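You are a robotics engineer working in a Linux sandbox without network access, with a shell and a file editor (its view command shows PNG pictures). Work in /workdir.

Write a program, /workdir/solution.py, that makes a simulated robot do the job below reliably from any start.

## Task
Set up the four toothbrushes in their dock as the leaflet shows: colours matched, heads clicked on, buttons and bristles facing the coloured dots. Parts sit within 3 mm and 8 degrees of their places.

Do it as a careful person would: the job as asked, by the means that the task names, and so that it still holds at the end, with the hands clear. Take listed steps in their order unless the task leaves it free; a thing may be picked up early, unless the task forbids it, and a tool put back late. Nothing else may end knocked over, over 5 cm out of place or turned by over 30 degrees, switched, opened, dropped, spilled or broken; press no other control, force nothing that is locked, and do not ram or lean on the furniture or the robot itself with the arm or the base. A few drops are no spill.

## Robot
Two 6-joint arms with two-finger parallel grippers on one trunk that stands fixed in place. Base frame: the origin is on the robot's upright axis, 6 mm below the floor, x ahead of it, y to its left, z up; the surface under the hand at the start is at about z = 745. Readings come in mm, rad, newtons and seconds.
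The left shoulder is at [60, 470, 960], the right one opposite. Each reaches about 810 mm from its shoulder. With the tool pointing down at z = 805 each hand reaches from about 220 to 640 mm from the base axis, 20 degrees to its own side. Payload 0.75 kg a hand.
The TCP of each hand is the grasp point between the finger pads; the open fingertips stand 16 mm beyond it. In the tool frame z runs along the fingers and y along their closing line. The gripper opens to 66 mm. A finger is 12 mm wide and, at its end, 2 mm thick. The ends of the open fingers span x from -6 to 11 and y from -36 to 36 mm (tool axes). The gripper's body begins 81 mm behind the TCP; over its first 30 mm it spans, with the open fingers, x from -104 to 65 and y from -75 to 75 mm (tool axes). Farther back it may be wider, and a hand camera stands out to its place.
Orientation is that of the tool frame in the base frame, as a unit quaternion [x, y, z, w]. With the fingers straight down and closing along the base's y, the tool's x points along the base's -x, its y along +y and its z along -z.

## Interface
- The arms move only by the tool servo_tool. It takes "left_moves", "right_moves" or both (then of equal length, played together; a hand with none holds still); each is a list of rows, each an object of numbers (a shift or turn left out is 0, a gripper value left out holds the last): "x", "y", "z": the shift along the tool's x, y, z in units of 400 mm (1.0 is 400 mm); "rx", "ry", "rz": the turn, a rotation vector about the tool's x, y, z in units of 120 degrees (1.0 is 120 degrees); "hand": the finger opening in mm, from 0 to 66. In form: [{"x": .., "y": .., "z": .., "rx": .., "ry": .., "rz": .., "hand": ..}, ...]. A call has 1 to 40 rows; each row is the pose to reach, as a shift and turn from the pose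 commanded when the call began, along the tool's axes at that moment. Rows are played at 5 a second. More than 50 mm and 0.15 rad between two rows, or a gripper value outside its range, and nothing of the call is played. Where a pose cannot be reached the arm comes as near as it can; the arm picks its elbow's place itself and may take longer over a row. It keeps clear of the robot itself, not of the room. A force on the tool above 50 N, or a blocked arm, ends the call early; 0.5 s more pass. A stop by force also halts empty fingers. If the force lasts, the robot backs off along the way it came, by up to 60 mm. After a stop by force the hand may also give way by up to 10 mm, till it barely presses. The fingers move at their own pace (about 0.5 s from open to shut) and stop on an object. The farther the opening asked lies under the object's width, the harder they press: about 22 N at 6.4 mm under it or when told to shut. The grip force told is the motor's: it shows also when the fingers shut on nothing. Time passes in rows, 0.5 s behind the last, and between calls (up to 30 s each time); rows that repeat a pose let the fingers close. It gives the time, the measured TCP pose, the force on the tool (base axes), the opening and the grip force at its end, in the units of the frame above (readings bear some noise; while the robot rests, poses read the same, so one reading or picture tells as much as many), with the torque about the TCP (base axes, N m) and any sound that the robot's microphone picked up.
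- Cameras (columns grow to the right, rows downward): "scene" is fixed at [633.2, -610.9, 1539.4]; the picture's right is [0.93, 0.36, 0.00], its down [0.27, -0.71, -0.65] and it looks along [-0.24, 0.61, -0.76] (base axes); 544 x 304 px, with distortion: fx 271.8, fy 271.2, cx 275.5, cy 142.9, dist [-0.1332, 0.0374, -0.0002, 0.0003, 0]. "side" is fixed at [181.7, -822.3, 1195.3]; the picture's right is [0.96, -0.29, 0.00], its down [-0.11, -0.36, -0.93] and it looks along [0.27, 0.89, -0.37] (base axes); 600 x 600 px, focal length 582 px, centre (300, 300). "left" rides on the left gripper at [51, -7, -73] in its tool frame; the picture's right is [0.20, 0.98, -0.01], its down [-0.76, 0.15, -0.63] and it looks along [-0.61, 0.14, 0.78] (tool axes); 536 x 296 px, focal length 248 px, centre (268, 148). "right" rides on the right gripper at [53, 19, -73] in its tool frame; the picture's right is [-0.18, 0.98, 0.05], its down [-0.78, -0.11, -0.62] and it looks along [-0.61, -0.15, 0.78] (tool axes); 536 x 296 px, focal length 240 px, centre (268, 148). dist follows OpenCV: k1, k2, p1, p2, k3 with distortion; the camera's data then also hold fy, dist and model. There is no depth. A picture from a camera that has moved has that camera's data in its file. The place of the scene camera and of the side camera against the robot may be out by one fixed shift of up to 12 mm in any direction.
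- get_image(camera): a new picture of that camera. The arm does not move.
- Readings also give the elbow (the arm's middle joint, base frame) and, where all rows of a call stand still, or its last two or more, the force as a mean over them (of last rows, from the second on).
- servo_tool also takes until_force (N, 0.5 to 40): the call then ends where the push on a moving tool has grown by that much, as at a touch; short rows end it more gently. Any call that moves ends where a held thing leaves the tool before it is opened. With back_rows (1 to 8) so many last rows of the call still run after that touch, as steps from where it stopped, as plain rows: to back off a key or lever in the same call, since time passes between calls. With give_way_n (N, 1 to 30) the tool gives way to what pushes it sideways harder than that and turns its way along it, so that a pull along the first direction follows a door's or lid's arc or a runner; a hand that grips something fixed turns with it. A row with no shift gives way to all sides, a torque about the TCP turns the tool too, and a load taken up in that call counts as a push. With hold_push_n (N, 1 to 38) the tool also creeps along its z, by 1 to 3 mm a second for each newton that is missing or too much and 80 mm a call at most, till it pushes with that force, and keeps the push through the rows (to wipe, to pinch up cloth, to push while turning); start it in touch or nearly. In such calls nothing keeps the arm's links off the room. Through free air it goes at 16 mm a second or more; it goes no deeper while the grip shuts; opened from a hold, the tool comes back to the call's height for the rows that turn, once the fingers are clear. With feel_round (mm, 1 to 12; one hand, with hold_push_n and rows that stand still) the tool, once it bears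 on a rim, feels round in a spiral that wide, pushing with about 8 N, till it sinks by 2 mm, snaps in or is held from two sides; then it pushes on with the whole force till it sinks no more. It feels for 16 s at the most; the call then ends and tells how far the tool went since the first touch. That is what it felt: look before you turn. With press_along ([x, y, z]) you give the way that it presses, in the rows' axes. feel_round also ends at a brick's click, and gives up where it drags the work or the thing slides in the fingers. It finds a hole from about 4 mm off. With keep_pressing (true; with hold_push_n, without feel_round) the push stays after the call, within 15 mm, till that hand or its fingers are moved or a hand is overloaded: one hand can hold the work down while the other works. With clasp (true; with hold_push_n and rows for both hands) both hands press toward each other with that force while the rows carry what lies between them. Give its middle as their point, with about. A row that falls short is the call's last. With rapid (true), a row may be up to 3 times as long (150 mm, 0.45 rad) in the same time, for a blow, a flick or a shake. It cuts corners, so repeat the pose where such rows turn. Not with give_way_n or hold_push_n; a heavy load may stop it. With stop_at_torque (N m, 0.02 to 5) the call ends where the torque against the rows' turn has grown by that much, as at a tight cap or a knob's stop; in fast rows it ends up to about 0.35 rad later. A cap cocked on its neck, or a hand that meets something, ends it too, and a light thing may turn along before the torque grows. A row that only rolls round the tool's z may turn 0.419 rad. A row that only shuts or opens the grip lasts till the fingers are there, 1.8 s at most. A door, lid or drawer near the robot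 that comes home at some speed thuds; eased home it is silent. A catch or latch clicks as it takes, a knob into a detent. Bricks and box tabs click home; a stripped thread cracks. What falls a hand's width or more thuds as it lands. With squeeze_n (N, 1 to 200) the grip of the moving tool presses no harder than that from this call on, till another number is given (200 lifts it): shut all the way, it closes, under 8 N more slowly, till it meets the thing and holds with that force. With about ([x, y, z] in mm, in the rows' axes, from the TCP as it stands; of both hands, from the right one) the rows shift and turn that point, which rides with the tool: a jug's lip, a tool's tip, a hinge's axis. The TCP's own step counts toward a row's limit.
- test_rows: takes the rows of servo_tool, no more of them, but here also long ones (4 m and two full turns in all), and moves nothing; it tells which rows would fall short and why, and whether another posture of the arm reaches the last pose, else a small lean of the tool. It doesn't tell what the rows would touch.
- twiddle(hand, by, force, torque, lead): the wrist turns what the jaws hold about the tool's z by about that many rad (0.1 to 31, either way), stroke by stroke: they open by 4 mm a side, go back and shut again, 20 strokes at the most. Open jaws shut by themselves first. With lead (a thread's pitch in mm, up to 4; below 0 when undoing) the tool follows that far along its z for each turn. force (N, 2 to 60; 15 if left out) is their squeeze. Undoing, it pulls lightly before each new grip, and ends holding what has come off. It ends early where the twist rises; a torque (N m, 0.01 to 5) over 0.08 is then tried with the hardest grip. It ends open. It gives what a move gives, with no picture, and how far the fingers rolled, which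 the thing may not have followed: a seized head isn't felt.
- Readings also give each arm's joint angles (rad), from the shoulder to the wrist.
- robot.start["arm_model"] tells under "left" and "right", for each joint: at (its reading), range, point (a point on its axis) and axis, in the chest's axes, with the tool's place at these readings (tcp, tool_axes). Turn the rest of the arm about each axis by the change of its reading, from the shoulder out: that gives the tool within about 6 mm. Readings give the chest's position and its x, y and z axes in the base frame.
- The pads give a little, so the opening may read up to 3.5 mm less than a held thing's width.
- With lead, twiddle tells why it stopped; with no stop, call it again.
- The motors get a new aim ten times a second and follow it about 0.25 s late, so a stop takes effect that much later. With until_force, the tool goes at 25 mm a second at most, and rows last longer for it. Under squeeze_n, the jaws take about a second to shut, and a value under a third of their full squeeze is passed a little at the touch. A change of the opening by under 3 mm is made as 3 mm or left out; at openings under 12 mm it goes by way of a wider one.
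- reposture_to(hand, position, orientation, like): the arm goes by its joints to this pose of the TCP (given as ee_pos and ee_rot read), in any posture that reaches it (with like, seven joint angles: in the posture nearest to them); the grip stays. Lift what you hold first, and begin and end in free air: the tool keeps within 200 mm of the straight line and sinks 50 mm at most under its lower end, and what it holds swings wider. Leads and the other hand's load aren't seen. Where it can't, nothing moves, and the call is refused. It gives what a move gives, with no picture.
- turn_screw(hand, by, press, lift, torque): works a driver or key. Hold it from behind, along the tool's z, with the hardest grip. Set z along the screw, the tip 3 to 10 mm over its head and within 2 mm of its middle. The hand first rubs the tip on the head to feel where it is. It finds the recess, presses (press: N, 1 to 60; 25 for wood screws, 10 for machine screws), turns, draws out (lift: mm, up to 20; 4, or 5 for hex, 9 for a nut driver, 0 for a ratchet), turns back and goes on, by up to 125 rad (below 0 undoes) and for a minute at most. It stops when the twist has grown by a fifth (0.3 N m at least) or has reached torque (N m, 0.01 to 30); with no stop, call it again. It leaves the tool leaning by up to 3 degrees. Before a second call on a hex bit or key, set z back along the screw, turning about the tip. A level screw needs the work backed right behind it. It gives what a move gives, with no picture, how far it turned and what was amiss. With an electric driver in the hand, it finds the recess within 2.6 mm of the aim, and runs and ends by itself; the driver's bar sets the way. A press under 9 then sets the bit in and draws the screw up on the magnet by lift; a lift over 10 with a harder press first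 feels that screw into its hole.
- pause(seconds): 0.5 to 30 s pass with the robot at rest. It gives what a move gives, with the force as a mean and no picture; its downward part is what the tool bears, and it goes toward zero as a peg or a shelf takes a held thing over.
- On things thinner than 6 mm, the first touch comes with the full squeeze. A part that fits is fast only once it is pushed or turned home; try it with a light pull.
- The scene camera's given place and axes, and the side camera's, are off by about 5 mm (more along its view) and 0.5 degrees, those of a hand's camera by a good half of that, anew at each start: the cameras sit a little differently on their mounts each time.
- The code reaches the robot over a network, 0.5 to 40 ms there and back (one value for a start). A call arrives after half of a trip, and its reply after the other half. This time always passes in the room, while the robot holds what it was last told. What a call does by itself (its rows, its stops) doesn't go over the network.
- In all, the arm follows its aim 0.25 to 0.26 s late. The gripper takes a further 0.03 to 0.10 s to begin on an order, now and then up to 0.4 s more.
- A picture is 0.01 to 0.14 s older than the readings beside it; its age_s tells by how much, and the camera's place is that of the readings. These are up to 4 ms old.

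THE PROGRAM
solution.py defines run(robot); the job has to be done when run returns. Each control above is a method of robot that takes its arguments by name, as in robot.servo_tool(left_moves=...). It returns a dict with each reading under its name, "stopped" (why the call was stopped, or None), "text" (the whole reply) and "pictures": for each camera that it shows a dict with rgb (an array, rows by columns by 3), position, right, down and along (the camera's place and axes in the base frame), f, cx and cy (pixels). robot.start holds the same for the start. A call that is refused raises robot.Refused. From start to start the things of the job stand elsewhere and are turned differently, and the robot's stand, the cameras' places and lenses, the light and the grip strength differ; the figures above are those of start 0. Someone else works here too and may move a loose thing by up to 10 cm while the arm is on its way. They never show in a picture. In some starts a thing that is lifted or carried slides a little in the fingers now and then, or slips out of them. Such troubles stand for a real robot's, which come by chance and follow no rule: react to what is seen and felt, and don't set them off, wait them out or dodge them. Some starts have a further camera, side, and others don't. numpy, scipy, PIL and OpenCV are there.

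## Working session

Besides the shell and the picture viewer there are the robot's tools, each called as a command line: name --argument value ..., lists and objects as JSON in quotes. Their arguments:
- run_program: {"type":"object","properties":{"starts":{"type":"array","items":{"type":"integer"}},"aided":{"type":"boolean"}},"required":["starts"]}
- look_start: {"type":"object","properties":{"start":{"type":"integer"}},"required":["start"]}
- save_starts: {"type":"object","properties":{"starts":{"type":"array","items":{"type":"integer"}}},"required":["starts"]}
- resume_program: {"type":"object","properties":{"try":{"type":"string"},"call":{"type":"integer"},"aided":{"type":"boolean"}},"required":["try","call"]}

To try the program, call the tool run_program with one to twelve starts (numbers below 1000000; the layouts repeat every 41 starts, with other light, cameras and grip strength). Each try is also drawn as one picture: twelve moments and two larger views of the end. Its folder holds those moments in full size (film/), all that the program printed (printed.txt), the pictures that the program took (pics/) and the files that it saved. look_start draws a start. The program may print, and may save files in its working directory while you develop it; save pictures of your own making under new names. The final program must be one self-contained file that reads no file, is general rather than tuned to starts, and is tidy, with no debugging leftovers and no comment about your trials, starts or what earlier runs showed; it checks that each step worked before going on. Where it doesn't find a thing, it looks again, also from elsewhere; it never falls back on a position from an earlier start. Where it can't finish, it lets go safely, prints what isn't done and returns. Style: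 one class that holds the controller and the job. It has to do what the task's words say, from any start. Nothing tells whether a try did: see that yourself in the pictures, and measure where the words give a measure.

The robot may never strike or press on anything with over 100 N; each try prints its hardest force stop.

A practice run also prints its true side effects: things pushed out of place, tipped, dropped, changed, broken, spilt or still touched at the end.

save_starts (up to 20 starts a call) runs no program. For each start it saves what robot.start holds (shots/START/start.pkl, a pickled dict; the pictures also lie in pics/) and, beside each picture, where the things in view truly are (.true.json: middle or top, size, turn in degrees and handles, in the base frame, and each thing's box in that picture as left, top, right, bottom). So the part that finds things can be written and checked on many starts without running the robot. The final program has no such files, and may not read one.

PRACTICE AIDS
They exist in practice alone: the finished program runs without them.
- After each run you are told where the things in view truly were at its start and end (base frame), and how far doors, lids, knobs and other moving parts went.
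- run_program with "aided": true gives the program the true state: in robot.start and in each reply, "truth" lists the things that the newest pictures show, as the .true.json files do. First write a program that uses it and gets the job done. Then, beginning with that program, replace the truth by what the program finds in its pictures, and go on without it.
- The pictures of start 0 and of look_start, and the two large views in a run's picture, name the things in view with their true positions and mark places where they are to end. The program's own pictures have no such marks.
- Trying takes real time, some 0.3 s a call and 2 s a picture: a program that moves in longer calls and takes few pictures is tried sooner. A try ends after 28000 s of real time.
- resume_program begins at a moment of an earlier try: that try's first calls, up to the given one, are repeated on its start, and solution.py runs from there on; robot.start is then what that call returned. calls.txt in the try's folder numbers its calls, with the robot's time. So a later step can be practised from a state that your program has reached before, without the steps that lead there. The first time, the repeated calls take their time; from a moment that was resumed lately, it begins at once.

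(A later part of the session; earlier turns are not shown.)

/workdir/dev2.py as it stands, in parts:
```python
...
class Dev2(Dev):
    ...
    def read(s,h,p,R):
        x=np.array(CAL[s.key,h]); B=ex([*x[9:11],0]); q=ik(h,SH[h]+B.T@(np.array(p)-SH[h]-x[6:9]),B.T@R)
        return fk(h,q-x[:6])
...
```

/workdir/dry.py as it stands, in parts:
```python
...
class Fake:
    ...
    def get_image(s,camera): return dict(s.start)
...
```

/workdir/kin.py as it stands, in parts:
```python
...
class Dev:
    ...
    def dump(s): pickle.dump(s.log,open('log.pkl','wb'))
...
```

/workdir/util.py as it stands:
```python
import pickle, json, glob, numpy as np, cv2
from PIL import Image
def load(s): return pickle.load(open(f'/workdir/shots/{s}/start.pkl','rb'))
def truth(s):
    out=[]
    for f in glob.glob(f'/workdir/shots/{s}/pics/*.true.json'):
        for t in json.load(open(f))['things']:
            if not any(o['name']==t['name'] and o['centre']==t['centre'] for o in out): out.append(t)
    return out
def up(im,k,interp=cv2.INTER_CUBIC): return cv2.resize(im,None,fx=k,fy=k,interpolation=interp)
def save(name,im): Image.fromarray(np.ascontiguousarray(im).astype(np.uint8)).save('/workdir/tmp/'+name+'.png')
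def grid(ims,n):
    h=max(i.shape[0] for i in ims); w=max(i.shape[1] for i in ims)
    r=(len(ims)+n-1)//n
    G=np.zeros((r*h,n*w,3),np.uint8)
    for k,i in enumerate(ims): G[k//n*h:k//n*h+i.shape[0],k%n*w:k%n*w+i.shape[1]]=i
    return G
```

View /workdir/tmp/g1.png

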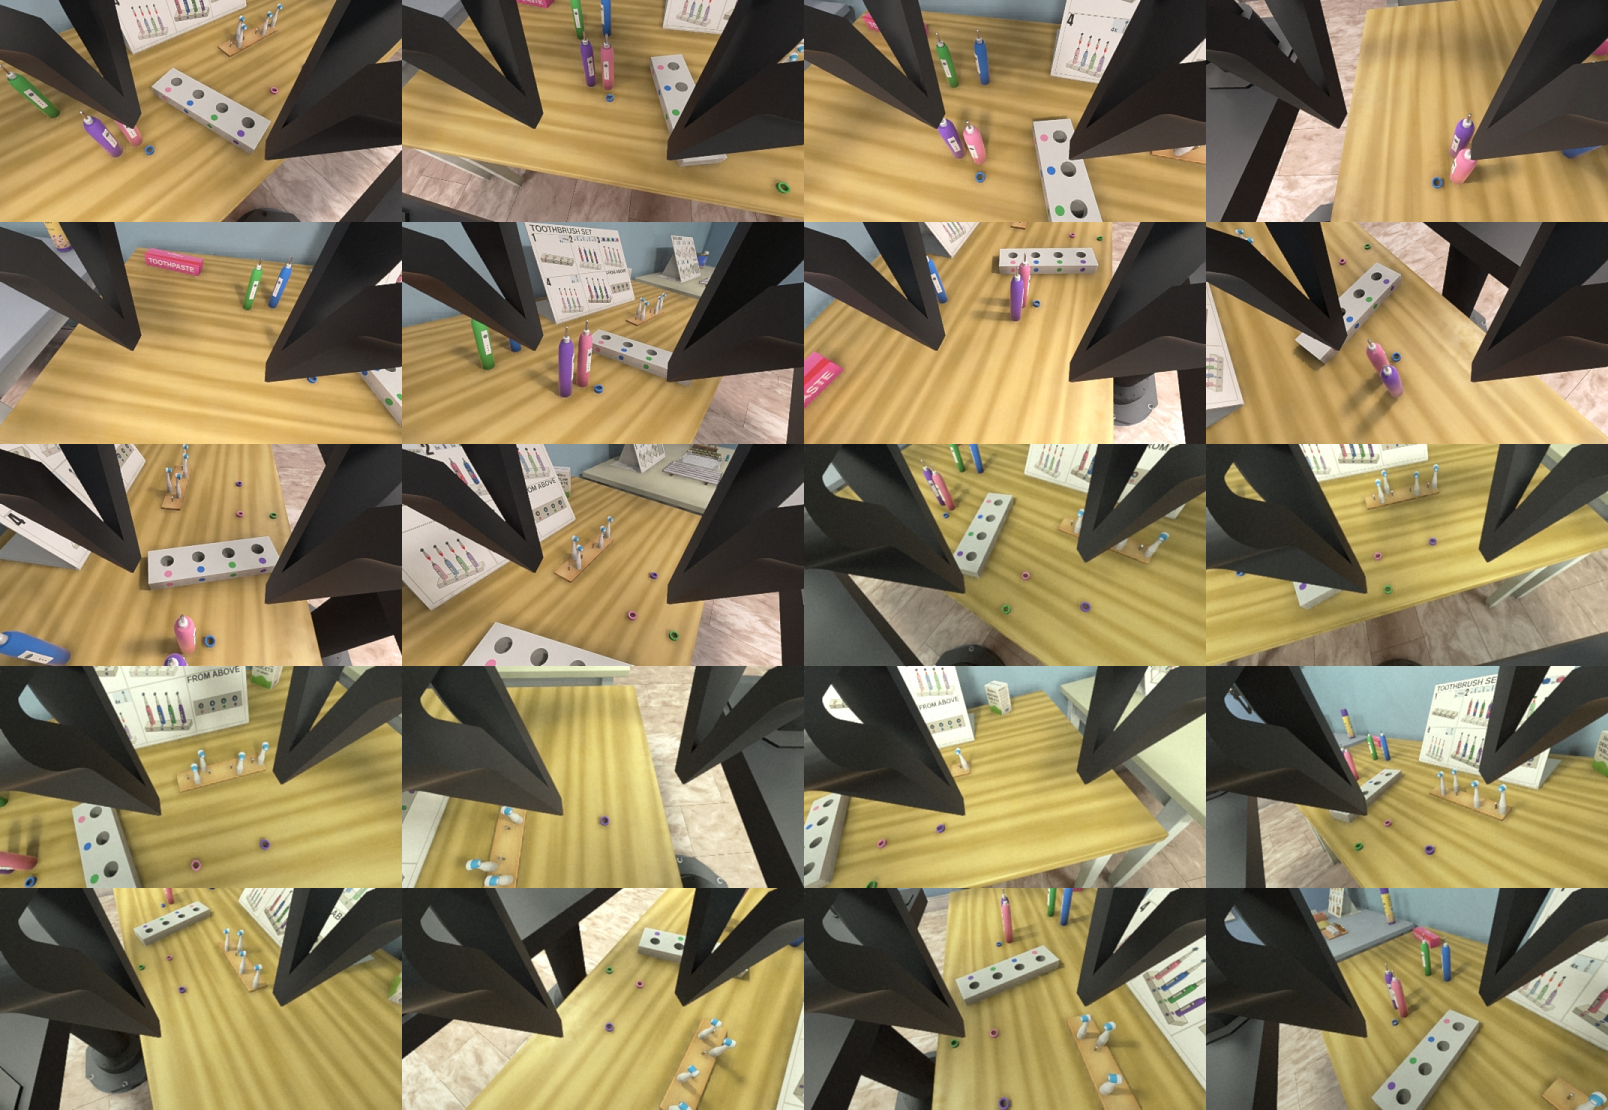

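View /workdir/tmp/g2.png

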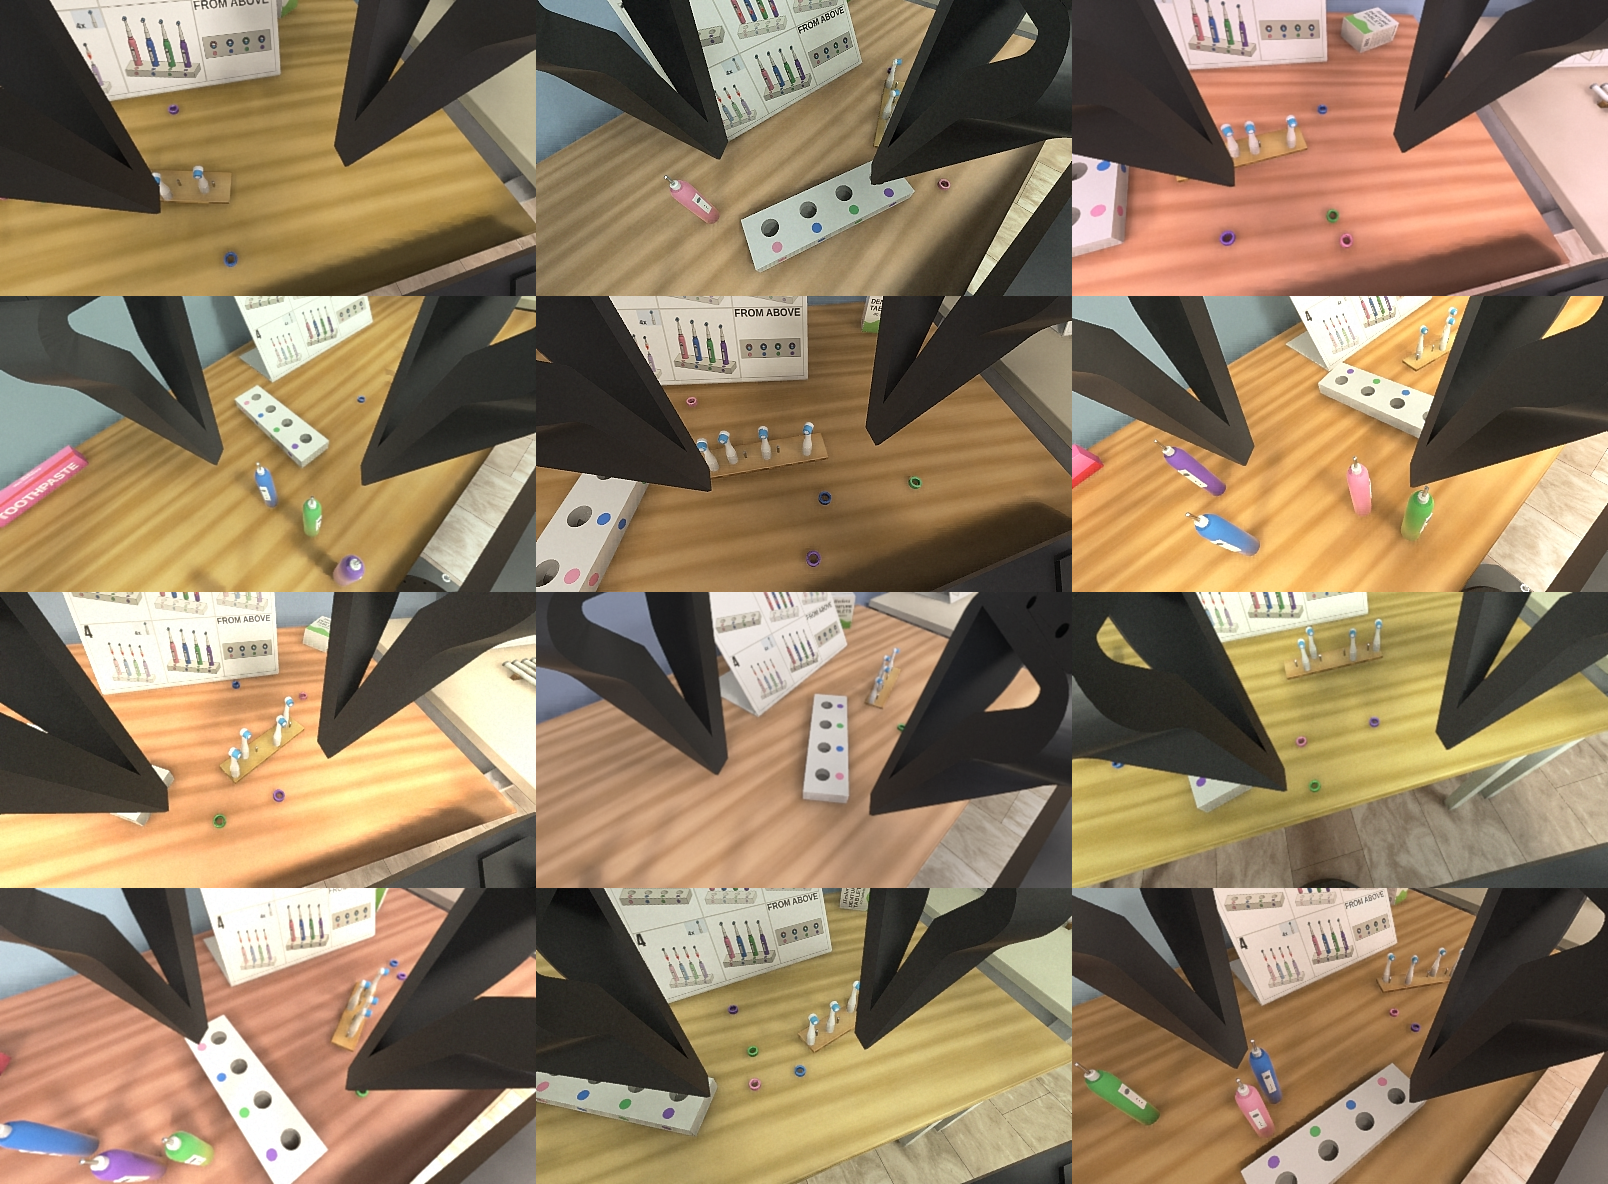

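```bash
mkdir -p /workdir/src && cd /workdir
cat > src/p1.py <<'E'
"""Sets up four toothbrushes in their dock: first the handles, then the marker rings, then the heads.

The hand cameras follow the outlines of the parts. One Kalman filter holds the errors of both arms, the
height of the table, the size of the set and the pose of every part. Poses are 4 x 4 matrices in the base
frame, moved up so that the table top is at z = 0. A part's z is its axis and its front faces along its -y.
"""
from itertools import combinations, product
from types import SimpleNamespace

import cv2
import numpy as np
from numpy.linalg import inv, norm
from scipy.spatial import ConvexHull
from scipy.spatial.transform import Rotation

DEG = np.pi / 180

# The arms.
SIDE = {"left": -1.0, "right": 1.0}
OTHER = {"left": "right", "right": "left"}
SHOULDER = {"left": (60.0, 470.0, 960.0), "right": (60.0, -470.0, 960.0)}
UPPER_ARM, UPPER_ARM_BEND, FOREARM, HAND_LENGTH = 305.853, 0.19595, 300.0, 199.7
JOINT_LOW = np.array([-2.0, -1.5, 0.45, -2.3, 0.2, -2.95])
JOINT_HIGH = np.array([2.0, 1.19, 2.95, 2.3, 2.15, 2.95])
STIFFNESS = np.array([43.0, 230.0, 430.0, 80.0, 85.0, 10.0]) * 1000  # N mm / rad

# The filter's state: per arm its joint zeros, base and camera mount; the table; the size; six numbers a thing.
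ARM_DOUBT = np.r_[np.array([0.8, 0.6, 0.6, 2.6, 1.5, 2.8]) * DEG, 4, 4, 4, 0.4 * DEG, 0.4 * DEG, 0,
                  3, 3, 3.5, 0.3 * DEG, 0.3 * DEG, 0.3 * DEG]
ARM_SLOT = {"left": 0, "right": 18}
TABLE, SIZE, FIRST_THING = 36, 37, 38

# Colours, as logarithms of red / green and blue / green against white.
PINK, BLUE, GREEN, PURPLE, TEAL, WHITE, WOOD, DARK, PLAIN = range(9)
COLOUR_NAMES = ("pink", "blue", "green", "purple")
HUES = np.array([[0.45, 0.2], [-0.7, 0.5], [-0.6, -0.55], [0.4, 0.75], [-0.75, 0.2]])

# The parts at size 1. A profile lists (radius, height, colour of the stretch up to the next point).
DOCK_HALF, DOCK_TOP, PITCH = np.array([138.0, 40.0]), 30.0, 66.0
HOLE_Y, HOLE_RADIUS, HOLE_FLOOR, DOT_Y, DOT_RADIUS = 8.0, 14.2, 11.0, -24.0, 8.0
RING_SEAT, HEAD_SEAT, SHAFT_TOP = 124.0, 133.0, 154.0
PANEL_HALF, PANEL_Y, PANEL_Z, BUTTON_Z, BUTTON_RADIUS = 5.75, -14.3, (41.0, 97.0), 85.0, 4.2
BRUSH_Z, HOLDER_TOP, PEG_TOP = 68.3, 8.0, 24.0
PROFILES = {
    "handle": np.array([(0, 0, PINK), (12, 0, PINK), (13.5, 2, PINK), (13.5, 100, PINK), (12.9, 114, PINK),
                        (9.5, 124, PINK), (5.5, 124, WHITE), (5.5, 131.8, WHITE), (4.4, 133, WHITE),
                        (2, 133, PLAIN), (2, 152.8, PLAIN), (1.2, 154, PLAIN), (0, 154, PLAIN)]),
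    "ring": np.array([(6.6, 0, PINK), (8.6, 0, PINK), (9.2, 0.6, PINK), (9.2, 8.1, PINK), (8.6, 8.7, PINK),
                      (6.6, 8.7, PINK), (5.9, 8, PINK), (5.9, 0.7, PINK), (6.6, 0, PINK)]),
    "head": np.array([(0, 0, WHITE), (6.3, 0, WHITE), (7, 1, WHITE), (7, 10, WHITE), (6.8, 23, WHITE),
                      (3.9, 41, WHITE), (3.2, 64, WHITE), (0, 64, WHITE)]),
    "brush": np.array([(0, -4, WHITE), (5, -4, WHITE), (6.7, -2, WHITE), (6.7, 2, WHITE), (6.2, 2, TEAL),
                       (6.2, 10.5, TEAL), (5, 12, TEAL), (3, 12, WHITE), (0, 12, WHITE)]),
}
HEIGHT = {"dock": DOCK_TOP, "handle": SHAFT_TOP, "ring": 8.7, "head": 75.0}
EXTENT = {"dock": 146.0, "handle": 80.0, "ring": 12.0, "head": 41.0}


def shift(x=0.0, y=0.0, z=0.0):
    offset = np.stack(np.broadcast_arrays(x, y, z), -1)
    pose = np.tile(np.eye(4), offset.shape[:-1] + (1, 1))
    pose[..., :3, 3] = offset
    return pose


def turn(axis, angle):
    i, j = {"x": (1, 2), "y": (2, 0), "z": (0, 1)}[axis]
    pose = np.tile(np.eye(4), np.shape(angle) + (1, 1))
    pose[..., i, i] = pose[..., j, j] = np.cos(angle)
    pose[..., j, i] = np.sin(angle)
    pose[..., i, j] = -np.sin(angle)
    return pose


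def twist(six):
    """The pose that a shift and a rotation vector describe."""
    six = np.array(six, float)
    pose = shift(six[..., 0], six[..., 1], six[..., 2])
    pose[..., :3, :3] = Rotation.from_rotvec(six[..., 3:]).as_matrix()
    return pose


def untwist(pose):
    return np.concatenate([pose[..., :3, 3], Rotation.from_matrix(pose[..., :3, :3]).as_rotvec()], -1)


def carry(pose, points):
    return np.asarray(points) @ np.swapaxes(pose[..., :3, :3], -1, -2) + pose[..., None, :3, 3]


def yaw_of(pose):
    return np.arctan2(pose[1, 0] - pose[0, 1], pose[0, 0] + pose[1, 1])


def lean_of(pose):
    return np.arccos(np.clip(pose[2, 2], -1, 1))


def hanging(heading, lean):
    """A tool that points down, with its camera looking toward the heading and its fingers leaning that way."""
    return turn("z", heading) @ turn("y", np.pi - lean)


def links(hand, q):
    """The frames of the six joints and of the tool, seen from the shoulder."""
    side = SIDE[hand]
    frames = [turn("z", side * q[..., 0])]
    for step in (turn("y", q[..., 1] + UPPER_ARM_BEND), shift(z=UPPER_ARM) @ turn("y", q[..., 2] - UPPER_ARM_BEND),
                 shift(z=FOREARM) @ turn("z", side * q[..., 3]), turn("y", q[..., 4]),
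                 turn("z", side * q[..., 5]), shift(z=HAND_LENGTH)):
        frames.append(frames[-1] @ step)
    return frames


def solve_arm(hand, pose):
    """The joint angles for tool poses seen from the shoulder; out of reach, they are outside the joints' range."""
    side = SIDE[hand]
    x, y, z = np.moveaxis(pose[..., :3, 3] - HAND_LENGTH * pose[..., :3, 2], -1, 0)
    waist = np.arctan2(y, x)
    elbow = np.arccos(np.clip((x * x + y * y + z * z - UPPER_ARM ** 2 - FOREARM ** 2)
                              / (2 * UPPER_ARM * FOREARM), -1, 1))
    upper = np.arctan2(np.hypot(x, y), z) - np.arctan2(FOREARM * np.sin(elbow), UPPER_ARM + FOREARM * np.cos(elbow))
    wrist = turn("y", -upper - elbow) @ turn("z", -waist) @ pose
    return np.stack([side * waist, upper - UPPER_ARM_BEND, elbow + UPPER_ARM_BEND,
                     side * np.arctan2(wrist[..., 1, 2], wrist[..., 0, 2]), np.arccos(np.clip(wrist[..., 2, 2], -1, 1)),
                     side * np.arctan2(wrist[..., 2, 1], -wrist[..., 2, 0])], -1)


def joint_room(q):
    return np.minimum(q - JOINT_LOW, JOINT_HIGH - q).min(-1)


def solid(corners):
    """A convex body: its corners and its faces as rows (outward normal, offset)."""
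    corners = np.array(list(corners), float)
    return SimpleNamespace(corners=corners, faces=np.unique(ConvexHull(corners).equations.round(5), axis=0))


def fingers(opening):
    return [solid((x, side * (opening / 2 + y), 16 - back) for back in (0, 97)
                  for x in (-1.7 - 0.357 * back, 8.1 + 0.205 * back) for y in (0.1 * back, 2.35 + 0.427 * back))
            for side in (-1, 1)]


# Rail, camera, bracket and wrist, in the tool frame.
HAND_BODY = [solid(product(*box)) for box in (((-36, 30), (-75, 75), (-115, -81)), ((25, 70), (-22, 34), (-100, -62)),
                                              ((-108, -25), (-28, 28), (-140, -81)),
                                              ((-38, 38), (-42, 42), (-225, -110)))]
BRUSH_FRAME = shift(z=BRUSH_Z) @ turn("x", np.pi / 2)


def edge_rows(points, along, outward, colour):
    """Outline samples as rows: point, direction of the edge, direction away from the colour, colour."""
    return np.hstack([points, np.broadcast_to(along, points.shape), np.broadcast_to(outward, points.shape),
                      np.full((len(points), 1), colour)])


def carry_rows(pose, rows):
    return np.hstack([carry(pose, rows[:, :3]), rows[:, 3:6] @ pose[:3, :3].T, rows[:, 6:9] @ pose[:3, :3].T,
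                      rows[:, 9:]])


def line_rows(start, end, outward, colour, count):
    along = np.subtract(end, start)
    return edge_rows(start + np.outer((np.arange(count) + 1) / (count + 1), along), along, outward, colour)


def spokes(count):
    angle = np.arange(count) * 2 * np.pi / count
    return np.stack([np.cos(angle), np.sin(angle), 0 * angle], 1)


def circle_rows(pose, radius, colour, count=20):
    out = spokes(count)
    return carry_rows(pose, edge_rows(radius * out, np.cross([0, 0, 1], out), out, colour))


def turned_rows(profile, eye):
    """The silhouette and the colour borders of a turned shape."""
    up, rows = np.array([0, 0, 1.0]), []
    steps = np.diff(profile[:, :2], axis=0)
    lengths = norm(steps, axis=1)
    steps = steps / lengths[:, None]
    for i, ((radius, height, colour), (dr, dz), length) in enumerate(zip(profile, steps, lengths)):
        if length > 3 and dz > 0:
            cosine = (radius + dr / dz * (eye[2] - height)) / max(np.hypot(*eye[:2]), 1e-6)
            for side in (-1, 1) if abs(cosine) < 1 else ():
                out = turn("z", np.arctan2(eye[1], eye[0]) + side * np.arccos(cosine))[:3, 0]
                start = radius * out + height * up
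                rows.append(line_rows(start, start + length * (dr * out + dz * up), dz * out - dr * up, colour,
                                      int(2 + length / 2.5)))
        if radius > 0:
            out = spokes(int(12 + 3 * radius))
            points = radius * out + height * up
            before, after = (((eye - points) * (b * out - a * up)).sum(1) > 0 for a, b in (steps[i - 1], steps[i]))
            former = profile[:-1][i - 1, 2]
            convex = steps[i - 1, 0] * dz > steps[i - 1, 1] * dr
            for keep, (a, b), shade in ((before & np.where(after, former != colour, convex), steps[i - 1], former),
                                        (after & ~before & convex, -steps[i], colour)):
                rows.append(edge_rows(points, np.cross(up, out), a * out + b * up, shade)[keep])
    return np.vstack(rows)


def outline(thing, eye):
    """The edges of a thing that face the eye, in the thing's own frame."""
    if thing.kind == "fingers":
        y = thing.opening / 2
        one = np.vstack([line_rows((-2.06, y + 0.1, 15), (-12.41, y + 3, -14), (-1, -1, 0), DARK, 20),
                         line_rows((-1.7, y, 16), (8.1, y, 16), (0, -1, 1), DARK, 8),
                         line_rows((8.51, y + 3.2, 14), (13.23, y + 13.03, -9), (1, 1, 1), DARK, 20)])
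        return np.vstack([one, carry_rows(np.diag([1.0, -1, 1, 1]), one)])
    if thing.kind == "dock":
        (x, y), rows = DOCK_HALF, []
        for side in (-1, 1):
            rows += [line_rows((-x, side * y, DOCK_TOP), (x, side * y, DOCK_TOP), (0, side, 0), WHITE, 40),
                     line_rows((side * x, -y, DOCK_TOP), (side * x, y, DOCK_TOP), (side, 0, 0), WHITE, 12)]
        for place, colour in enumerate(thing.order):
            x = (place - 1.5) * PITCH
            rows += [circle_rows(shift(x, HOLE_Y, DOCK_TOP), HOLE_RADIUS, PLAIN, 24),
                     circle_rows(shift(x, DOT_Y, DOCK_TOP), DOT_RADIUS, colour, 16)]
        return np.vstack(rows)
    rows = [turned_rows(PROFILES[thing.kind], eye)]
    if thing.kind == "head":
        rows.append(carry_rows(BRUSH_FRAME, turned_rows(PROFILES["brush"], carry(inv(BRUSH_FRAME), [eye])[0])))
    else:
        rows[0][rows[0][:, 9] == PINK, 9] = thing.colour
    if thing.kind == "handle":
        in_front = eye[1] < PANEL_Y - 0.2 * norm(eye - (0, 0, BUTTON_Z))
        if in_front:
            rows.append(circle_rows(shift(0, PANEL_Y, BUTTON_Z) @ turn("x", np.pi / 2), BUTTON_RADIUS, PLAIN))
        for x in (-PANEL_HALF, PANEL_HALF):
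            flank_seen = (eye[0] - x) * x > 0
            y = -np.sqrt(PROFILES["handle"][:, 0].max() ** 2 - x * x) if flank_seen else PANEL_Y
            if (eye[:2] - (x, y)) @ (x, y) > 3 * norm(eye[:2]) if flank_seen else in_front:
                rows.append(line_rows((x, y, PANEL_Z[0]), (x, y, PANEL_Z[1]), (x, -y * flank_seen, 0), WHITE, 16))
    return np.vstack(rows)


def within(kind, points, grow):
    """Which points, given in a thing's frame, lie inside it once it has grown by so much."""
    x, y, z = np.moveaxis(points, -1, 0)
    if kind == "dock":
        return (abs(x) < DOCK_HALF[0] + grow) & (abs(y) < DOCK_HALF[1] + grow) & (z < DOCK_TOP + grow)
    radii, heights = PROFILES[kind][:, :2].T
    radius = np.hypot(x, y)
    inside = (z > heights.min() - grow) & (z < heights.max() + grow)
    if kind == "ring":
        return inside & (radius < radii.max() + grow) & (radius > radii.min() - grow)
    inside &= radius < np.interp(z - grow, heights[1:-1], radii[1:-1]) + grow
    if kind == "head":
        inside |= within("brush", carry(inv(BRUSH_FRAME), points), grow)
    if kind == "handle":
        inside |= (abs(x) < PANEL_HALF + grow) & (y > PANEL_Y - grow) & (y < 0) & (z > PANEL_Z[0]) & (z < PANEL_Z[1])
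    return inside


def crosses(body, eye, points, grow):
    """Which of the lines from the eye to the points pass through a convex body."""
    start = body.faces[:, :3] @ eye + body.faces[:, 3] - grow
    slope = (points - eye) @ body.faces[:, :3].T + 1e-9
    cut = -start / slope
    return np.where(slope < 0, cut, 0).max(1, initial=0) < np.where(slope > 0, cut, 1).min(1, initial=1)


def project(view, points):
    """Pixels of points that are given in the camera's frame."""
    return points[..., :2] / np.maximum(points[..., 2:], 1.0) * view.focal + view.centre


def pixel_rays(view, pixels):
    return np.c_[(pixels - view.centre) / view.focal, np.ones(len(pixels))]


def in_frame(view, pixels, border=3):
    return ((pixels > border) & (pixels < np.array(view.rgb.shape[1::-1]) - 1 - border)).all(-1)


def lookup(image, pixels, *layer):
    column = np.clip(pixels[..., 0] + 0.5, 0, image.shape[1] - 1).astype(int)
    row = np.clip(pixels[..., 1] + 0.5, 0, image.shape[0] - 1).astype(int)
    return image[(row, column) + layer]


def chroma(rgb):
    level = np.log(np.asarray(rgb, np.float32) + 6)
    return level[..., ::2] - level[..., 1:2]


def colour_layers(rgb, palette):
    """How much each pixel looks like each colour, from 0 to 255. In the shade, the table's colour tints things."""
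    smooth = cv2.GaussianBlur(rgb, (0, 0), 0.7)
    hue = chroma(smooth)
    layers = np.zeros(rgb.shape[:2] + (PLAIN + 1,), np.float32)
    for colour, middle in enumerate(palette):
        for tint in (0,) if colour == WOOD else (0, 0.25):
            away = hue - np.float32(middle + tint * (palette[WOOD] - palette[WHITE]))
            layers[..., colour] = np.maximum(layers[..., colour], (away[..., 0] ** 2 + away[..., 1] ** 2 + 0.004) ** -2)
    layers /= layers.sum(2, keepdims=True)
    brightness = smooth.max(2)
    layers[..., DARK] = np.clip(2.2 - 3 * (brightness / np.percentile(brightness, 75)), 0, 1)
    layers[..., WHITE] *= 1 - layers[..., DARK]
    return (255 * layers).astype(np.uint8)


def find_edges(view, pixels, normals, reach):
    """How far along each normal the nearest strong edge lies, and whether there is one."""
    steps = np.arange(-reach - 1, reach + 1.01, 0.5)
    spots = (pixels[:, None] + normals[:, None] * steps[:, None]).astype(np.float32)
    light = cv2.remap(view.light, spots[..., 0], spots[..., 1], cv2.INTER_CUBIC, borderMode=cv2.BORDER_REPLICATE)
    level = np.maximum(light.mean(1, keepdims=True), 0) + 0.02
    slope = norm((light[:, 2:] - light[:, :-2]) / level, axis=2)
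    before, middle, after = slope[:, :-2], slope[:, 1:-1], slope[:, 2:]
    merit = middle * (middle >= before) * (middle >= after) / (1 + (steps[2:-2] / reach) ** 2)
    best = np.arange(len(pixels)), merit.argmax(1)
    between = 0.25 * (before[best] - after[best]) / np.minimum((before - 2 * middle + after)[best], -1e-6)
    return steps[2:-2][best[1]] + np.clip(between, -0.25, 0.25), merit[best] > 0.06


def find_dot_rows(view, camera):
    """Rows of four dots of different colours on a pale ground that are spaced as on the dock."""
    ground = cv2.medianBlur(view.rgb, 25)
    hue = chroma(cv2.GaussianBlur(view.rgb, (0, 0), 0.7))
    contrast = norm(hue - chroma(ground), axis=2)
    _, _, stats, middles = cv2.connectedComponentsWithStats((contrast > 0.2).astype(np.uint8))
    dots = []
    for (_, _, width, height, area), pixel in zip(stats[1:], middles[1:]):
        if 8 < area < 400 and area > 0.5 * width * height:
            around = lookup(hue, pixel + spokes(12)[:, :2] * (width / 2 + 2, height / 2 + 2))
            white, own = np.median(around, axis=0), lookup(hue, pixel)
            match = HUES[:4] @ (own - white) / norm(HUES[:4], axis=1)
            ray = camera[:3, :3] @ pixel_rays(view, pixel[None])[0]
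            if match.max() > max(0.15, 0.9 * norm(own - white)) and np.median(norm(around - white, axis=1)) < 0.1:
                dots.append(SimpleNamespace(pixel=pixel, white=white, hue=own - white,
                                            place=camera[:2, 3] + ray[:2] * (DOCK_TOP - camera[2, 3]) / ray[2]))
    rows = []
    for first, last in combinations(dots, 2):
        step = (last.place - first.place) / 3
        if 0.75 * PITCH < norm(step) < 1.3 * PITCH:
            row = [min(dots, key=lambda dot: norm(dot.place - first.place - i * step)) for i in range(4)]
            angles = np.array([np.arctan2(dot.hue[1], dot.hue[0]) for dot in row])
            order = np.array([PINK, PURPLE, BLUE, GREEN])[np.argsort(np.argsort((angles + 1) % (2 * np.pi)))]
            if all(norm(dot.place - first.place - i * step) < 6
                   and dot.hue @ HUES[order[i]] > 0.9 * norm(dot.hue) * norm(HUES[order[i]]) for i, dot in enumerate(row)):
                rows.append(SimpleNamespace(view=view, dots=dict(zip(order.tolist(), row)),
                                            middle=(first.place + last.place) / 2))
    return rows

E
cat > src/p2.py <<'E'

class Setback(Exception):
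    """A step didn't work out."""


class ToothbrushJob:
    def __init__(self, robot):
        self.robot = robot
        self.reading = robot.start
        self.things = []
        self.dock = self.add_thing("dock")
        self.handles = [self.add_thing("handle", colour) for colour in range(4)]
        self.rings = [self.add_thing("ring", colour) for colour in range(4)]
        self.heads = [self.add_thing("head", TEAL) for _ in range(4)]
        spare = np.zeros(6 * len(self.things))
        self.state = np.r_[0 * ARM_DOUBT, 0 * ARM_DOUBT, 742.0, 1.0, spare]
        self.doubt = np.diag(np.r_[ARM_DOUBT, ARM_DOUBT, 8.0, 0.06, spare] ** 2)
        self.palette = {}
        self.init_motion()

    def add_thing(self, kind, colour=None):
        first = FIRST_THING + 6 * len(self.things)
        name = f"{COLOUR_NAMES[colour]} {kind}" if kind in ("handle", "ring") else kind
        self.things.append(SimpleNamespace(slot=slice(first, first + 6), kind=kind, colour=colour, name=name,
                                           parent=None, rest=None))
        return self.things[-1]

    # ---- What is known: poses as functions of the filter's state (or of a batch of states) ----

    @property
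    def size(self):
        return self.state[SIZE]

    def read_pose(self, hand):
        return twist([*self.reading[hand + "_ee_pos"], *Rotation.from_quat(self.reading[hand + "_ee_rot"]).as_rotvec()])

    def joints(self, hand):
        """The joint readings, refined by the finer reading of the tool's place."""
        q = np.delete(self.reading[hand + "_joint angles"], 2)
        places = links(hand, q + np.vstack([np.zeros(6), 1e-5 * np.eye(6)]))[-1][:, :3, 3] + SHOULDER[hand]
        rates = (places[1:] - places[0]) / 1e-5
        return q + rates @ np.linalg.solve(rates.T @ rates + 1e4 * np.eye(3), self.reading[hand + "_ee_pos"] - places[0])

    def opening(self, hand):
        return self.reading[hand + "_gripper_width"]

    def shoulder(self, hand, state):
        x, y, z = SHOULDER[hand]
        return shift(x, y, z - state[..., TABLE]) @ twist(state[..., ARM_SLOT[hand] + 6:ARM_SLOT[hand] + 12])

    def tool(self, hand, q=None, state=None):
        """Where the tool truly is when the joints read q."""
        state = self.state if state is None else state
        q = self.joints(hand) if q is None else q
        return self.shoulder(hand, state) @ links(hand, q + state[..., ARM_SLOT[hand]:ARM_SLOT[hand] + 6])[-1]

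    def joints_for(self, hand, pose):
        """What the joints must read for the tool to be truly at a pose."""
        zeros = self.state[ARM_SLOT[hand]:ARM_SLOT[hand] + 6]
        return solve_arm(hand, inv(self.shoulder(hand, self.state)) @ pose) - zeros

    def camera(self, view, state=None):
        state = self.state if state is None else state
        error = twist(state[..., ARM_SLOT[view.hand] + 12:ARM_SLOT[view.hand] + 18])
        return self.tool(view.hand, view.q, state) @ view.mount @ error

    def pose(self, thing, state=None):
        """A thing's pose; it rides on its parent, which is a hand, another thing or nothing."""
        state = self.state if state is None else state
        if thing is None:
            return np.eye(4)
        if isinstance(thing, str):
            return self.tool(thing, state=state)
        return self.pose(thing.parent, state) @ thing.rest @ twist(state[..., thing.slot])

    def assume(self, thing, parent, rest, doubt):
        """Starts a thing's estimate afresh."""
        thing.parent, thing.rest = parent, rest
        self.state[thing.slot] = 0
        self.doubt[thing.slot] = self.doubt[:, thing.slot] = 0
        self.doubt[thing.slot, thing.slot] = doubt

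    def known(self):
        return [thing for thing in self.things if thing.rest is not None]

    def nudged_states(self):
        """The state, followed by copies with one number each raised by 1e-5."""
        return self.state + np.vstack([0 * self.state, 1e-5 * np.eye(len(self.state))])

    def absorb(self, sight):
        """Updates the filter with a measurement in information form."""
        pull = sight.pull - sight.weight @ sight.rates @ (self.state - sight.state)
        link = self.doubt @ sight.rates.T
        gain = link @ inv(np.eye(len(pull)) + sight.weight @ sight.rates @ link)
        self.state = self.state + gain @ pull
        self.doubt = self.doubt - gain @ sight.weight @ link.T
        self.doubt = (self.doubt + self.doubt.T) / 2

    # ---- Following things in pictures ----

    def snap(self, hand):
        picture = self.robot.get_image(camera=hand)["pictures"][hand]
        place = np.eye(4)
        place[:3] = np.transpose([picture[key] for key in ("right", "down", "along", "position")])
        q, rgb = self.joints(hand), np.ascontiguousarray(picture["rgb"], np.uint8)
        mount = inv(shift(*SHOULDER[hand]) @ links(hand, q)[-1]) @ twist(untwist(place))
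        return SimpleNamespace(hand=hand, q=q, mount=mount, opening=self.opening(hand), rgb=rgb,
                               other_q=self.joints(OTHER[hand]), other_opening=self.opening(OTHER[hand]),
                               light=(rgb / np.float32(255)) ** 2.2, focal=picture["f"],
                               centre=np.array([picture["cx"], picture["cy"]]) - 0.5,
                               layers=colour_layers(rgb, self.palette[hand]) if hand in self.palette else None)

    def hidden_by_things(self, eye, points, own=None):
        hidden = np.zeros(len(points), bool)
        for thing in self.known():
            local = carry(inv(self.pose(thing)), np.vstack([eye, points])) / self.size
            rays = local[0] - local[1:]
            rays /= norm(rays, axis=1, keepdims=True)
            to_middle = (0, 0, HEIGHT[thing.kind] / 2) - local[1:]
            nearest = (to_middle * rays).sum(1)
            half = np.sqrt(np.maximum(EXTENT[thing.kind] ** 2 - (to_middle ** 2).sum(1) + nearest ** 2, 0))
            near = (half > 0) & (nearest + half > 0)
            if near.any():
                start, end = np.maximum(nearest - half, 0)[near, None], (nearest + half)[near, None]
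                steps = start + (end - start) * np.linspace(0, 1, 40) ** (2 if thing is own else 1.3)
                spots = local[1:][near, None] + steps[..., None] * rays[near, None]
                hidden[near] |= within(thing.kind, spots, -0.5 if thing is own else 1.0).any(1)
        return hidden

    def hidden_by_hand(self, hand, q, opening, eye, points, grow, whole=False):
        local = carry(inv(self.tool(hand, q)), np.vstack([eye, points]))
        return np.any([crosses(body, local[0], local[1:], grow) for body in fingers(opening) + HAND_BODY * whole], 0)

    def seen_outline(self, view, thing, relative):
        """The part of a thing's outline that a picture should show if it has this pose in the camera's frame."""
        rows = outline(thing, inv(relative)[:3, 3])
        points = carry(relative, rows[:, :3])
        rows = rows[in_frame(view, project(view, points)) & (points[:, 2] > 25)]
        if thing.kind == "fingers" or not len(rows):
            return rows
        points = carry(self.pose(thing), self.size * np.vstack([inv(relative)[:3, 3], rows[:, :3]]))
        hidden = self.hidden_by_things(points[0], points[1:], thing)
        camera = self.camera(view)
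        eye, points = camera[:3, 3], carry(camera, self.size * carry(relative, rows[:, :3]))
        hidden |= self.hidden_by_hand(view.hand, view.q, view.opening, eye, points, 0.8)
        hidden |= self.hidden_by_hand(OTHER[view.hand], view.other_q, view.other_opening, eye, points, 2.5, True)
        return rows[~hidden]

    @staticmethod
    def draw_rows(view, rows, relative):
        """Pixels, outward normals and the pixels' rates of change with the thing's pose."""
        pixels = project(view, carry(relative @ NUDGES, rows[:, :3]))
        along, outward = (project(view, carry(relative, rows[:, :3] + 1e-3 * rows[:, i:i + 3])) - pixels[0]
                          for i in (3, 6))
        normals = along[:, ::-1] * (1, -1) / (norm(along, axis=1, keepdims=True) + 1e-12)
        normals *= np.where((normals * outward).sum(1, keepdims=True) < 0, -1, 1)
        return pixels[0], normals, np.moveaxis(pixels[1:] - pixels[0], 0, -1) / 1e-5

    def search(self, view, rows, relative, doubt):
        """The change of pose, within the doubt, that best puts the right colours inside the outline."""
        rows = rows[rows[:, 9] != PLAIN]
        rows = rows[::1 + len(rows) // 110]
        if len(rows) < 8:
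            return np.zeros(6)
        pixels, normals, rates = self.draw_rows(view, rows, relative)
        colours = rows[:, 9].astype(int)
        root = np.linalg.cholesky(doubt)
        _, spread, ways = np.linalg.svd(np.einsum("ni,nij->nj", normals, rates) @ root / np.sqrt(len(rows)), False)
        best, span = np.zeros(6), np.full(6, 3.2)
        while (span * spread).max() > 1.5:
            step = 1.0
            while np.prod(2 * np.round(span * spread / step) + 1) > 4000:
                step *= 1.15
            counts = np.round(span * spread / step).astype(int)
            axes = [np.linspace(-1, 1, 2 * n + 1) * s * (n > 0) for n, s in zip(counts, span)]
            tries = best + np.stack(np.meshgrid(*axes), -1).reshape(-1, 6)
            moved = pixels + np.tensordot(tries @ ways @ root.T, rates, (1, 2))
            inner, outer = (lookup(view.layers, moved + side * (0.5 + step) * normals, colours).mean(1) / 255
                            for side in (-1, 1))
            best = tries[np.argmax(inner - outer - 0.006 * (tries ** 2).sum(1))]
            span = span / np.maximum(counts, 1.2)
        return root @ ways.T @ best

    def measure(self, view, thing, slack=0.0):
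        """Fits a thing's outline to a picture. Gives None where too little of it is in view."""
        states = self.nudged_states()
        if thing.kind == "fingers":
            relatives = inv(self.camera(view, states)) @ self.tool(view.hand, view.q, states)
        else:
            relatives = inv(self.camera(view, states)) @ self.pose(thing, states)
            relatives[:, :3, 3] /= states[:, SIZE, None]
        relative = relatives[0]
        rows = self.seen_outline(view, thing, relative)
        if len(rows) < 20:
            return None
        state_rates = untwist(inv(relative) @ relatives[1:]).T / 1e-5
        middle = rows[:, :3].mean(0)
        ray = inv(relative)[:3, 3] - middle
        floor = spread_about(middle, 0.05 + 0.0008 * norm(ray), (0.1 if thing.kind == "dock" else 0.4) * DEG)
        floor[:3, :3] += np.outer(ray, ray) * (0.001 + 0.0006 * norm(ray) / rows[:, :3].std(0).max()) ** 2
        doubt = state_rates @ self.doubt @ state_rates.T + floor + slack
        change = self.search(view, rows, relative, doubt)
        for i, reach in enumerate((3.5, 2.5, 2, 1.5, 1.5)):
            if i in (0, 2, 4):
                rows = self.seen_outline(view, thing, relative @ twist(change))
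                if len(rows) < 20:
                    return None
            pixels, normals, rates = self.draw_rows(view, rows, relative @ twist(change))
            rates = np.einsum("ni,nij->nj", normals, rates)
            gaps, found = find_edges(view, pixels, normals, reach)
            wanted = gaps + rates @ change
            for _ in range(3):
                trust = found / (1 + (4 * gaps / reach) ** 2) / EDGE_NOISE ** 2
                weight, pull = rates.T @ (trust[:, None] * rates), rates.T @ (trust * wanted)
                change = np.linalg.solve(weight + inv(doubt), pull)
                gaps = wanted - rates @ change
        coloured = rows[:, 9] != PLAIN
        if (rows[:, 9] < WHITE).sum() > 8:
            coloured = rows[:, 9] < WHITE
        inner, outer = (lookup(view.layers, pixels + side * normals, rows[:, 9].astype(int))[coloured].sum()
                        / (255 * max(coloured.sum(), 1)) for side in (-1.2, 2.5))
        fit = np.mean(found & (abs(gaps) < 0.6))
        soften = inv(np.eye(6) + weight @ floor)
        return SimpleNamespace(rates=state_rates, weight=soften @ weight, pull=soften @ pull, state=self.state.copy(),
                               fit=fit, contrast=inner - outer, count=len(rows), change=change,
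                               pixels=pixels, gaps=gaps, found=found, rows=rows, normals=normals, relative=relative @ twist(change),  # DEV
                               good=fit > 0.5 and inner - outer > 0.15)

    # ---- Finding things ----

    def calibrate(self, views):
        """Finds the dock and learns each camera's colours and each arm's errors from it."""
        rows = [row for view in views for row in find_dot_rows(view, self.camera(view))]
        groups = [[row for row in rows if norm(row.middle - seed.middle) < 60] for seed in rows]
        rows = max(groups, key=len, default=[])
        if {row.view.hand for row in rows} != set(SIDE):
            return False
        for hand in SIDE:
            own = [row.dots for row in rows if row.view.hand == hand]
            white = np.median([dot.white for dots in own for dot in dots.values()], axis=0)
            hues = np.median([[dots[colour].hue for colour in range(4)] for dots in own], axis=0)
            wood = np.median([chroma(view.rgb[:150:4, 180:360:4]) for view in views if view.hand == hand], (0, 1, 2))
            self.palette[hand] = np.vstack([white + hues, white + HUES[TEAL] * norm(hues) / norm(HUES[:4]), white, wood])
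        for view in views:
            view.layers = colour_layers(view.rgb, self.palette[view.hand])

        order, whiteness = list(rows[0].dots), 0.0
        for row in rows:
            along = row.dots[order[3]].place - row.dots[order[0]].place
            line = shift(*row.middle) @ turn("z", np.arctan2(along[1], along[0]))
            for side in (-1, 1):
                spots = carry(inv(self.camera(row.view)) @ line,
                              list(product((-PITCH, 0, PITCH), (side * 40, side * 52), [DOCK_TOP])))
                whiteness += side * lookup(row.view.layers, project(row.view, spots), WHITE).mean()
        self.dock.order = order if whiteness > 0 else order[::-1]
        self.assume(self.dock, None, line @ turn("z", np.pi * (whiteness <= 0)) @ shift(y=-DOT_Y), standing(60, 20))
        start = self.state.copy(), self.doubt.copy()

        def restart(sights):
            self.state, self.doubt = start[0].copy(), start[1].copy()
            for sight in sights:
                self.absorb(sight)

        def good_sights(thing):
            for view in views:
                sight = self.measure(view, thing or SimpleNamespace(kind="fingers", opening=view.opening))
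                if sight and sight.good:
                    yield sight

        for _ in range(3):
            restart([self.measure_dots(row) for row in rows])
        for thing in (None, self.dock):
            for sight in good_sights(thing):
                self.absorb(sight)
        restart([*good_sights(None), *good_sights(self.dock)])
        return True

    def measure_dots(self, row):
        states = self.nudged_states()
        dots = states[:, SIZE, None, None] * [((place - 1.5) * PITCH, DOT_Y, DOCK_TOP) for place in range(4)]
        pixels = project(row.view, carry(inv(self.camera(row.view, states)) @ self.pose(self.dock, states), dots))
        pixels = pixels.reshape(-1, 8)
        seen = np.ravel([row.dots[colour].pixel for colour in self.dock.order])
        return SimpleNamespace(rates=(pixels[1:] - pixels[0]).T / 1e-5, weight=np.eye(8) / 4,
                               pull=(seen - pixels[0]) / 4, state=self.state.copy())
E
cat > src/p1b.py <<'E'

NUDGES = twist(np.vstack([np.zeros(6), 1e-5 * np.eye(6)]))
EDGE_NOISE = 0.5  # pixels


def spread_about(point, millimetres, angle):
    """The covariance of a pose that may shift, and turn about a point, by so much."""
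    lever = np.eye(6)
    lever[:3, 3:] = np.cross(np.eye(3), point)
    return lever @ np.diag(np.r_[np.ones(3) * millimetres, np.ones(3) * angle] ** 2) @ lever.T


def standing(millimetres, degrees, height=0.0):
    """The covariance of an upright thing's pose."""
    return np.diag(np.square([millimetres, millimetres, height, 0, 0, degrees * DEG]))

E
cat > src/p3.py <<'E'

    def init_motion(self):
        pass
E
cat > build.sh <<'E'
cd /workdir; cat src/p1.py src/p1b.py src/p2*.py src/p[3-9]*.py > main.py
E
cat > off.py <<'E'
import os; os.environ['OPENBLAS_NUM_THREADS']='1'; os.system('sh /workdir/build.sh')
from util import *; from main import *; import time, sys
np.set_printoptions(suppress=True,linewidth=200,precision=2)
STARTS=(1,2,3,5,7,9,12,17,21,26,30,38)
def oldlog(run):
    L=pickle.load(open(f'/workdir/runs/{run}/log.pkl','rb')); R=SimpleNamespace(start=L[0][2]); J=ToothbrushJob(R); V=[]
    for l in L:
        if l[0]=='servo': J.reading=l[2]
        if l[0]=='pic' and l[1] in SIDE: R.get_image=lambda camera:l[2]; V.append(J.snap(l[1]))
    J.robot=None
    return J,V
def overlay(v,s,k=3,pad=14,size=None):
    lo=np.maximum(s.pixels.min(0)-pad,0).astype(int); hi=(s.pixels.max(0)+pad).astype(int)
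    if size: k=size/max(hi-lo)
    im=up(v.rgb[lo[1]:hi[1],lo[0]:hi[0]],k).copy()
    for p,g,f in zip(s.pixels,s.gaps,s.found): cv2.circle(im,tuple(int(a) for a in (p-lo+.5)*k),1,(0,255,0) if f and abs(g)<.6 else (255,0,0),-1)
    return im[::-1,::-1]
E
cat > c1.py <<'E'
from off import *
for s in STARTS:
    J,V=oldlog(f'016_start{s}'); t=time.time()
    n=[len(find_dot_rows(v,J.camera(v))) for v in V]
    ok=J.calibrate(V); d=[t for t in truth(s) if 'dock' in t['name']][0]
    print(s,''.join(map(str,n)),ok,round(time.time()-t,1),end=' ')
    if not ok: print(); continue
    P=J.pose(J.dock); S=[J.measure(v,J.dock) for v in V]; F=[J.measure(v,SimpleNamespace(kind='fingers',opening=v.opening)) for v in V]
    print(J.dock.order,P[:2,3]-d['centre'][:2],round(yaw_of(P)/DEG-d['yaw'],1),round(J.size*276-d['size'][0],1),round(J.doubt[SIZE,SIZE]**.5*276,2),''.join('-' if x is None else str(int(x.fit*9.99)) for x in S),''.join('-' if x is None else str(int(x.fit*9.99)) for x in F))
    for v in V: v.light=None
    pickle.dump((J,V),open(f'tmp/cal{s}.pkl','wb'))
E
python3 c1.py
```

```text
1 01010011100000000000 False 0.7 
2 11000011000000000000 False 0.7 
3 00000000000000000012 False 0.7 
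5 00000000011000000000 True 1.8 [0, 1, 2, 3] [-2.17  6.25] 0.7 0.0 0.55 999-9999999-9-999999 99999999999999999999
7 10000001010000002011 True 1.9 [0, 1, 2, 3] [ 2.07 -2.1 ] -0.2 -0.5 0.49 999-999999999--99999 99999999999999999999
9 00000000011100112010 True 2.0 [0, 1, 2, 3] [0.99 6.65] 0.5 0.3 0.59 999--9-999999-999999 99999999999999999999
12 10000000111000000011 True 1.8 [0, 1, 2, 3] [ 1.72 -5.77] -0.4 0.3 0.55 999-8899999-9--99999 99999999999999999999
17 10000000102000110012 True 1.9 [0, 1, 2, 3] [3.96 1.5 ] -0.3 0.4 0.51 999-599999999--99999 99999999999999999999
21 10000000201000000001 True 1.8 [0, 1, 2, 3] [-1.05  2.04] 0.0 -0.2 0.53 999--99999999-999999 99999999999999999999
26 11010001100000000001 True 1.9 [0, 1, 2, 3] [5.01 3.46] 0.7 -0.0 0.53 999999999-999--99999 99999999999999999999
30 00000001100100101010 True 2.0 [0, 1, 2, 3] [2.97 1.64] -0.3 0.3 0.51 999-89999999---99999 99999999999999999999
38 10000011010010000000 False 0.8 
```

```bash
cd /workdir && python3 - <<'E'
s=open('src/p1.py').read()
s=s.replace("""    ground = cv2.medianBlur(view.rgb, 25)
    hue = chroma(cv2.GaussianBlur(view.rgb, (0, 0), 0.7))
""","""    smooth = cv2.GaussianBlur(view.rgb, (0, 0), 0.7)
    ground = cv2.morphologyEx(smooth, cv2.MORPH_CLOSE, cv2.getStructuringElement(cv2.MORPH_ELLIPSE, (19, 19)))
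    hue = chroma(smooth)
""")
open('src/p1.py','w').write(s)
E
python3 c1.py
```

```text
1 11010011100000000011 True 1.6 [0, 1, 2, 3] [-9.84  5.74] 0.4 0.7 0.51 999999999-9----9-999 99999999999999999999
2 11000011000000000000 False 0.5 
3 10000010100000000011 True 1.5 [0, 1, 2, 3] [-7.35  2.33] -0.3 0.2 0.56 999-999999999--9-999 99999999999999999999
5 00000000011000000011 True 1.7 [0, 1, 2, 3] [-2.14  6.25] 0.7 0.0 0.55 999-9999999-9-999999 99999999999999999999
7 10000011010000002011 True 1.7 [0, 1, 2, 3] [ 2.07 -2.1 ] -0.2 -0.5 0.49 999-999999999--99999 99999999999999999999
9 00000000111100102020 True 1.7 [0, 1, 2, 3] [0.95 6.65] 0.5 0.3 0.59 999--9-999999-999999 99999999999999999999
12 10000011111000000011 True 1.7 [0, 1, 2, 3] [ 1.71 -5.77] -0.4 0.3 0.55 999-8899999-9--99999 99999999999999999999
17 10000000102000121012 True 1.9 [0, 1, 2, 3] [8.58 3.8 ] 0.1 1.6 0.59 999-599999454--99994 99999999999999999999
21 10000010201000000011 True 1.7 [0, 1, 2, 3] [-1.04  2.05] 0.0 -0.2 0.53 999--99999999-999999 99999999999999999999
26 11010001100000000001 True 1.7 [0, 1, 2, 3] [4.98 3.45] 0.7 0.0 0.53 999999999-999--99999 99999999999999999999
30 00000011101100101010 True 1.7 [0, 1, 2, 3] [2.97 1.64] -0.3 0.3 0.51 999-89999999---99999 99999999999999999999
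38 10000011110010100000 False 0.5 
```

```bash
cd /workdir && cat > c2.py <<'E'
from off import *
G=[]
for s,i in ((2,19),(2,18),(38,19),(5,0)):
    J,V=oldlog(f'016_start{s}'); v=V[i]; d=[t for t in truth(s) if 'dock' in t['name']][0]
    c=project(v,carry(inv(J.camera(v)),[[*d['centre'][:2],30]]))[0].astype(int); sl=np.s_[max(c[1]-60,0):c[1]+60,max(c[0]-75,0):c[0]+75]
    smooth = cv2.GaussianBlur(v.rgb, (0, 0), 0.7); ground = cv2.morphologyEx(smooth, cv2.MORPH_CLOSE, cv2.getStructuringElement(cv2.MORPH_ELLIPSE, (19, 19)))
    k=norm(chroma(smooth)-chroma(ground),axis=2)
    G+=[np.vstack([up(v.rgb[sl],2.5),up(np.dstack([k>.2,k>.15,k>.1]).astype(np.uint8)[sl]*255,2.5,0)])]
save('g1',grid(G,4))
E
python3 c2.py
```

```text
(no output)
```

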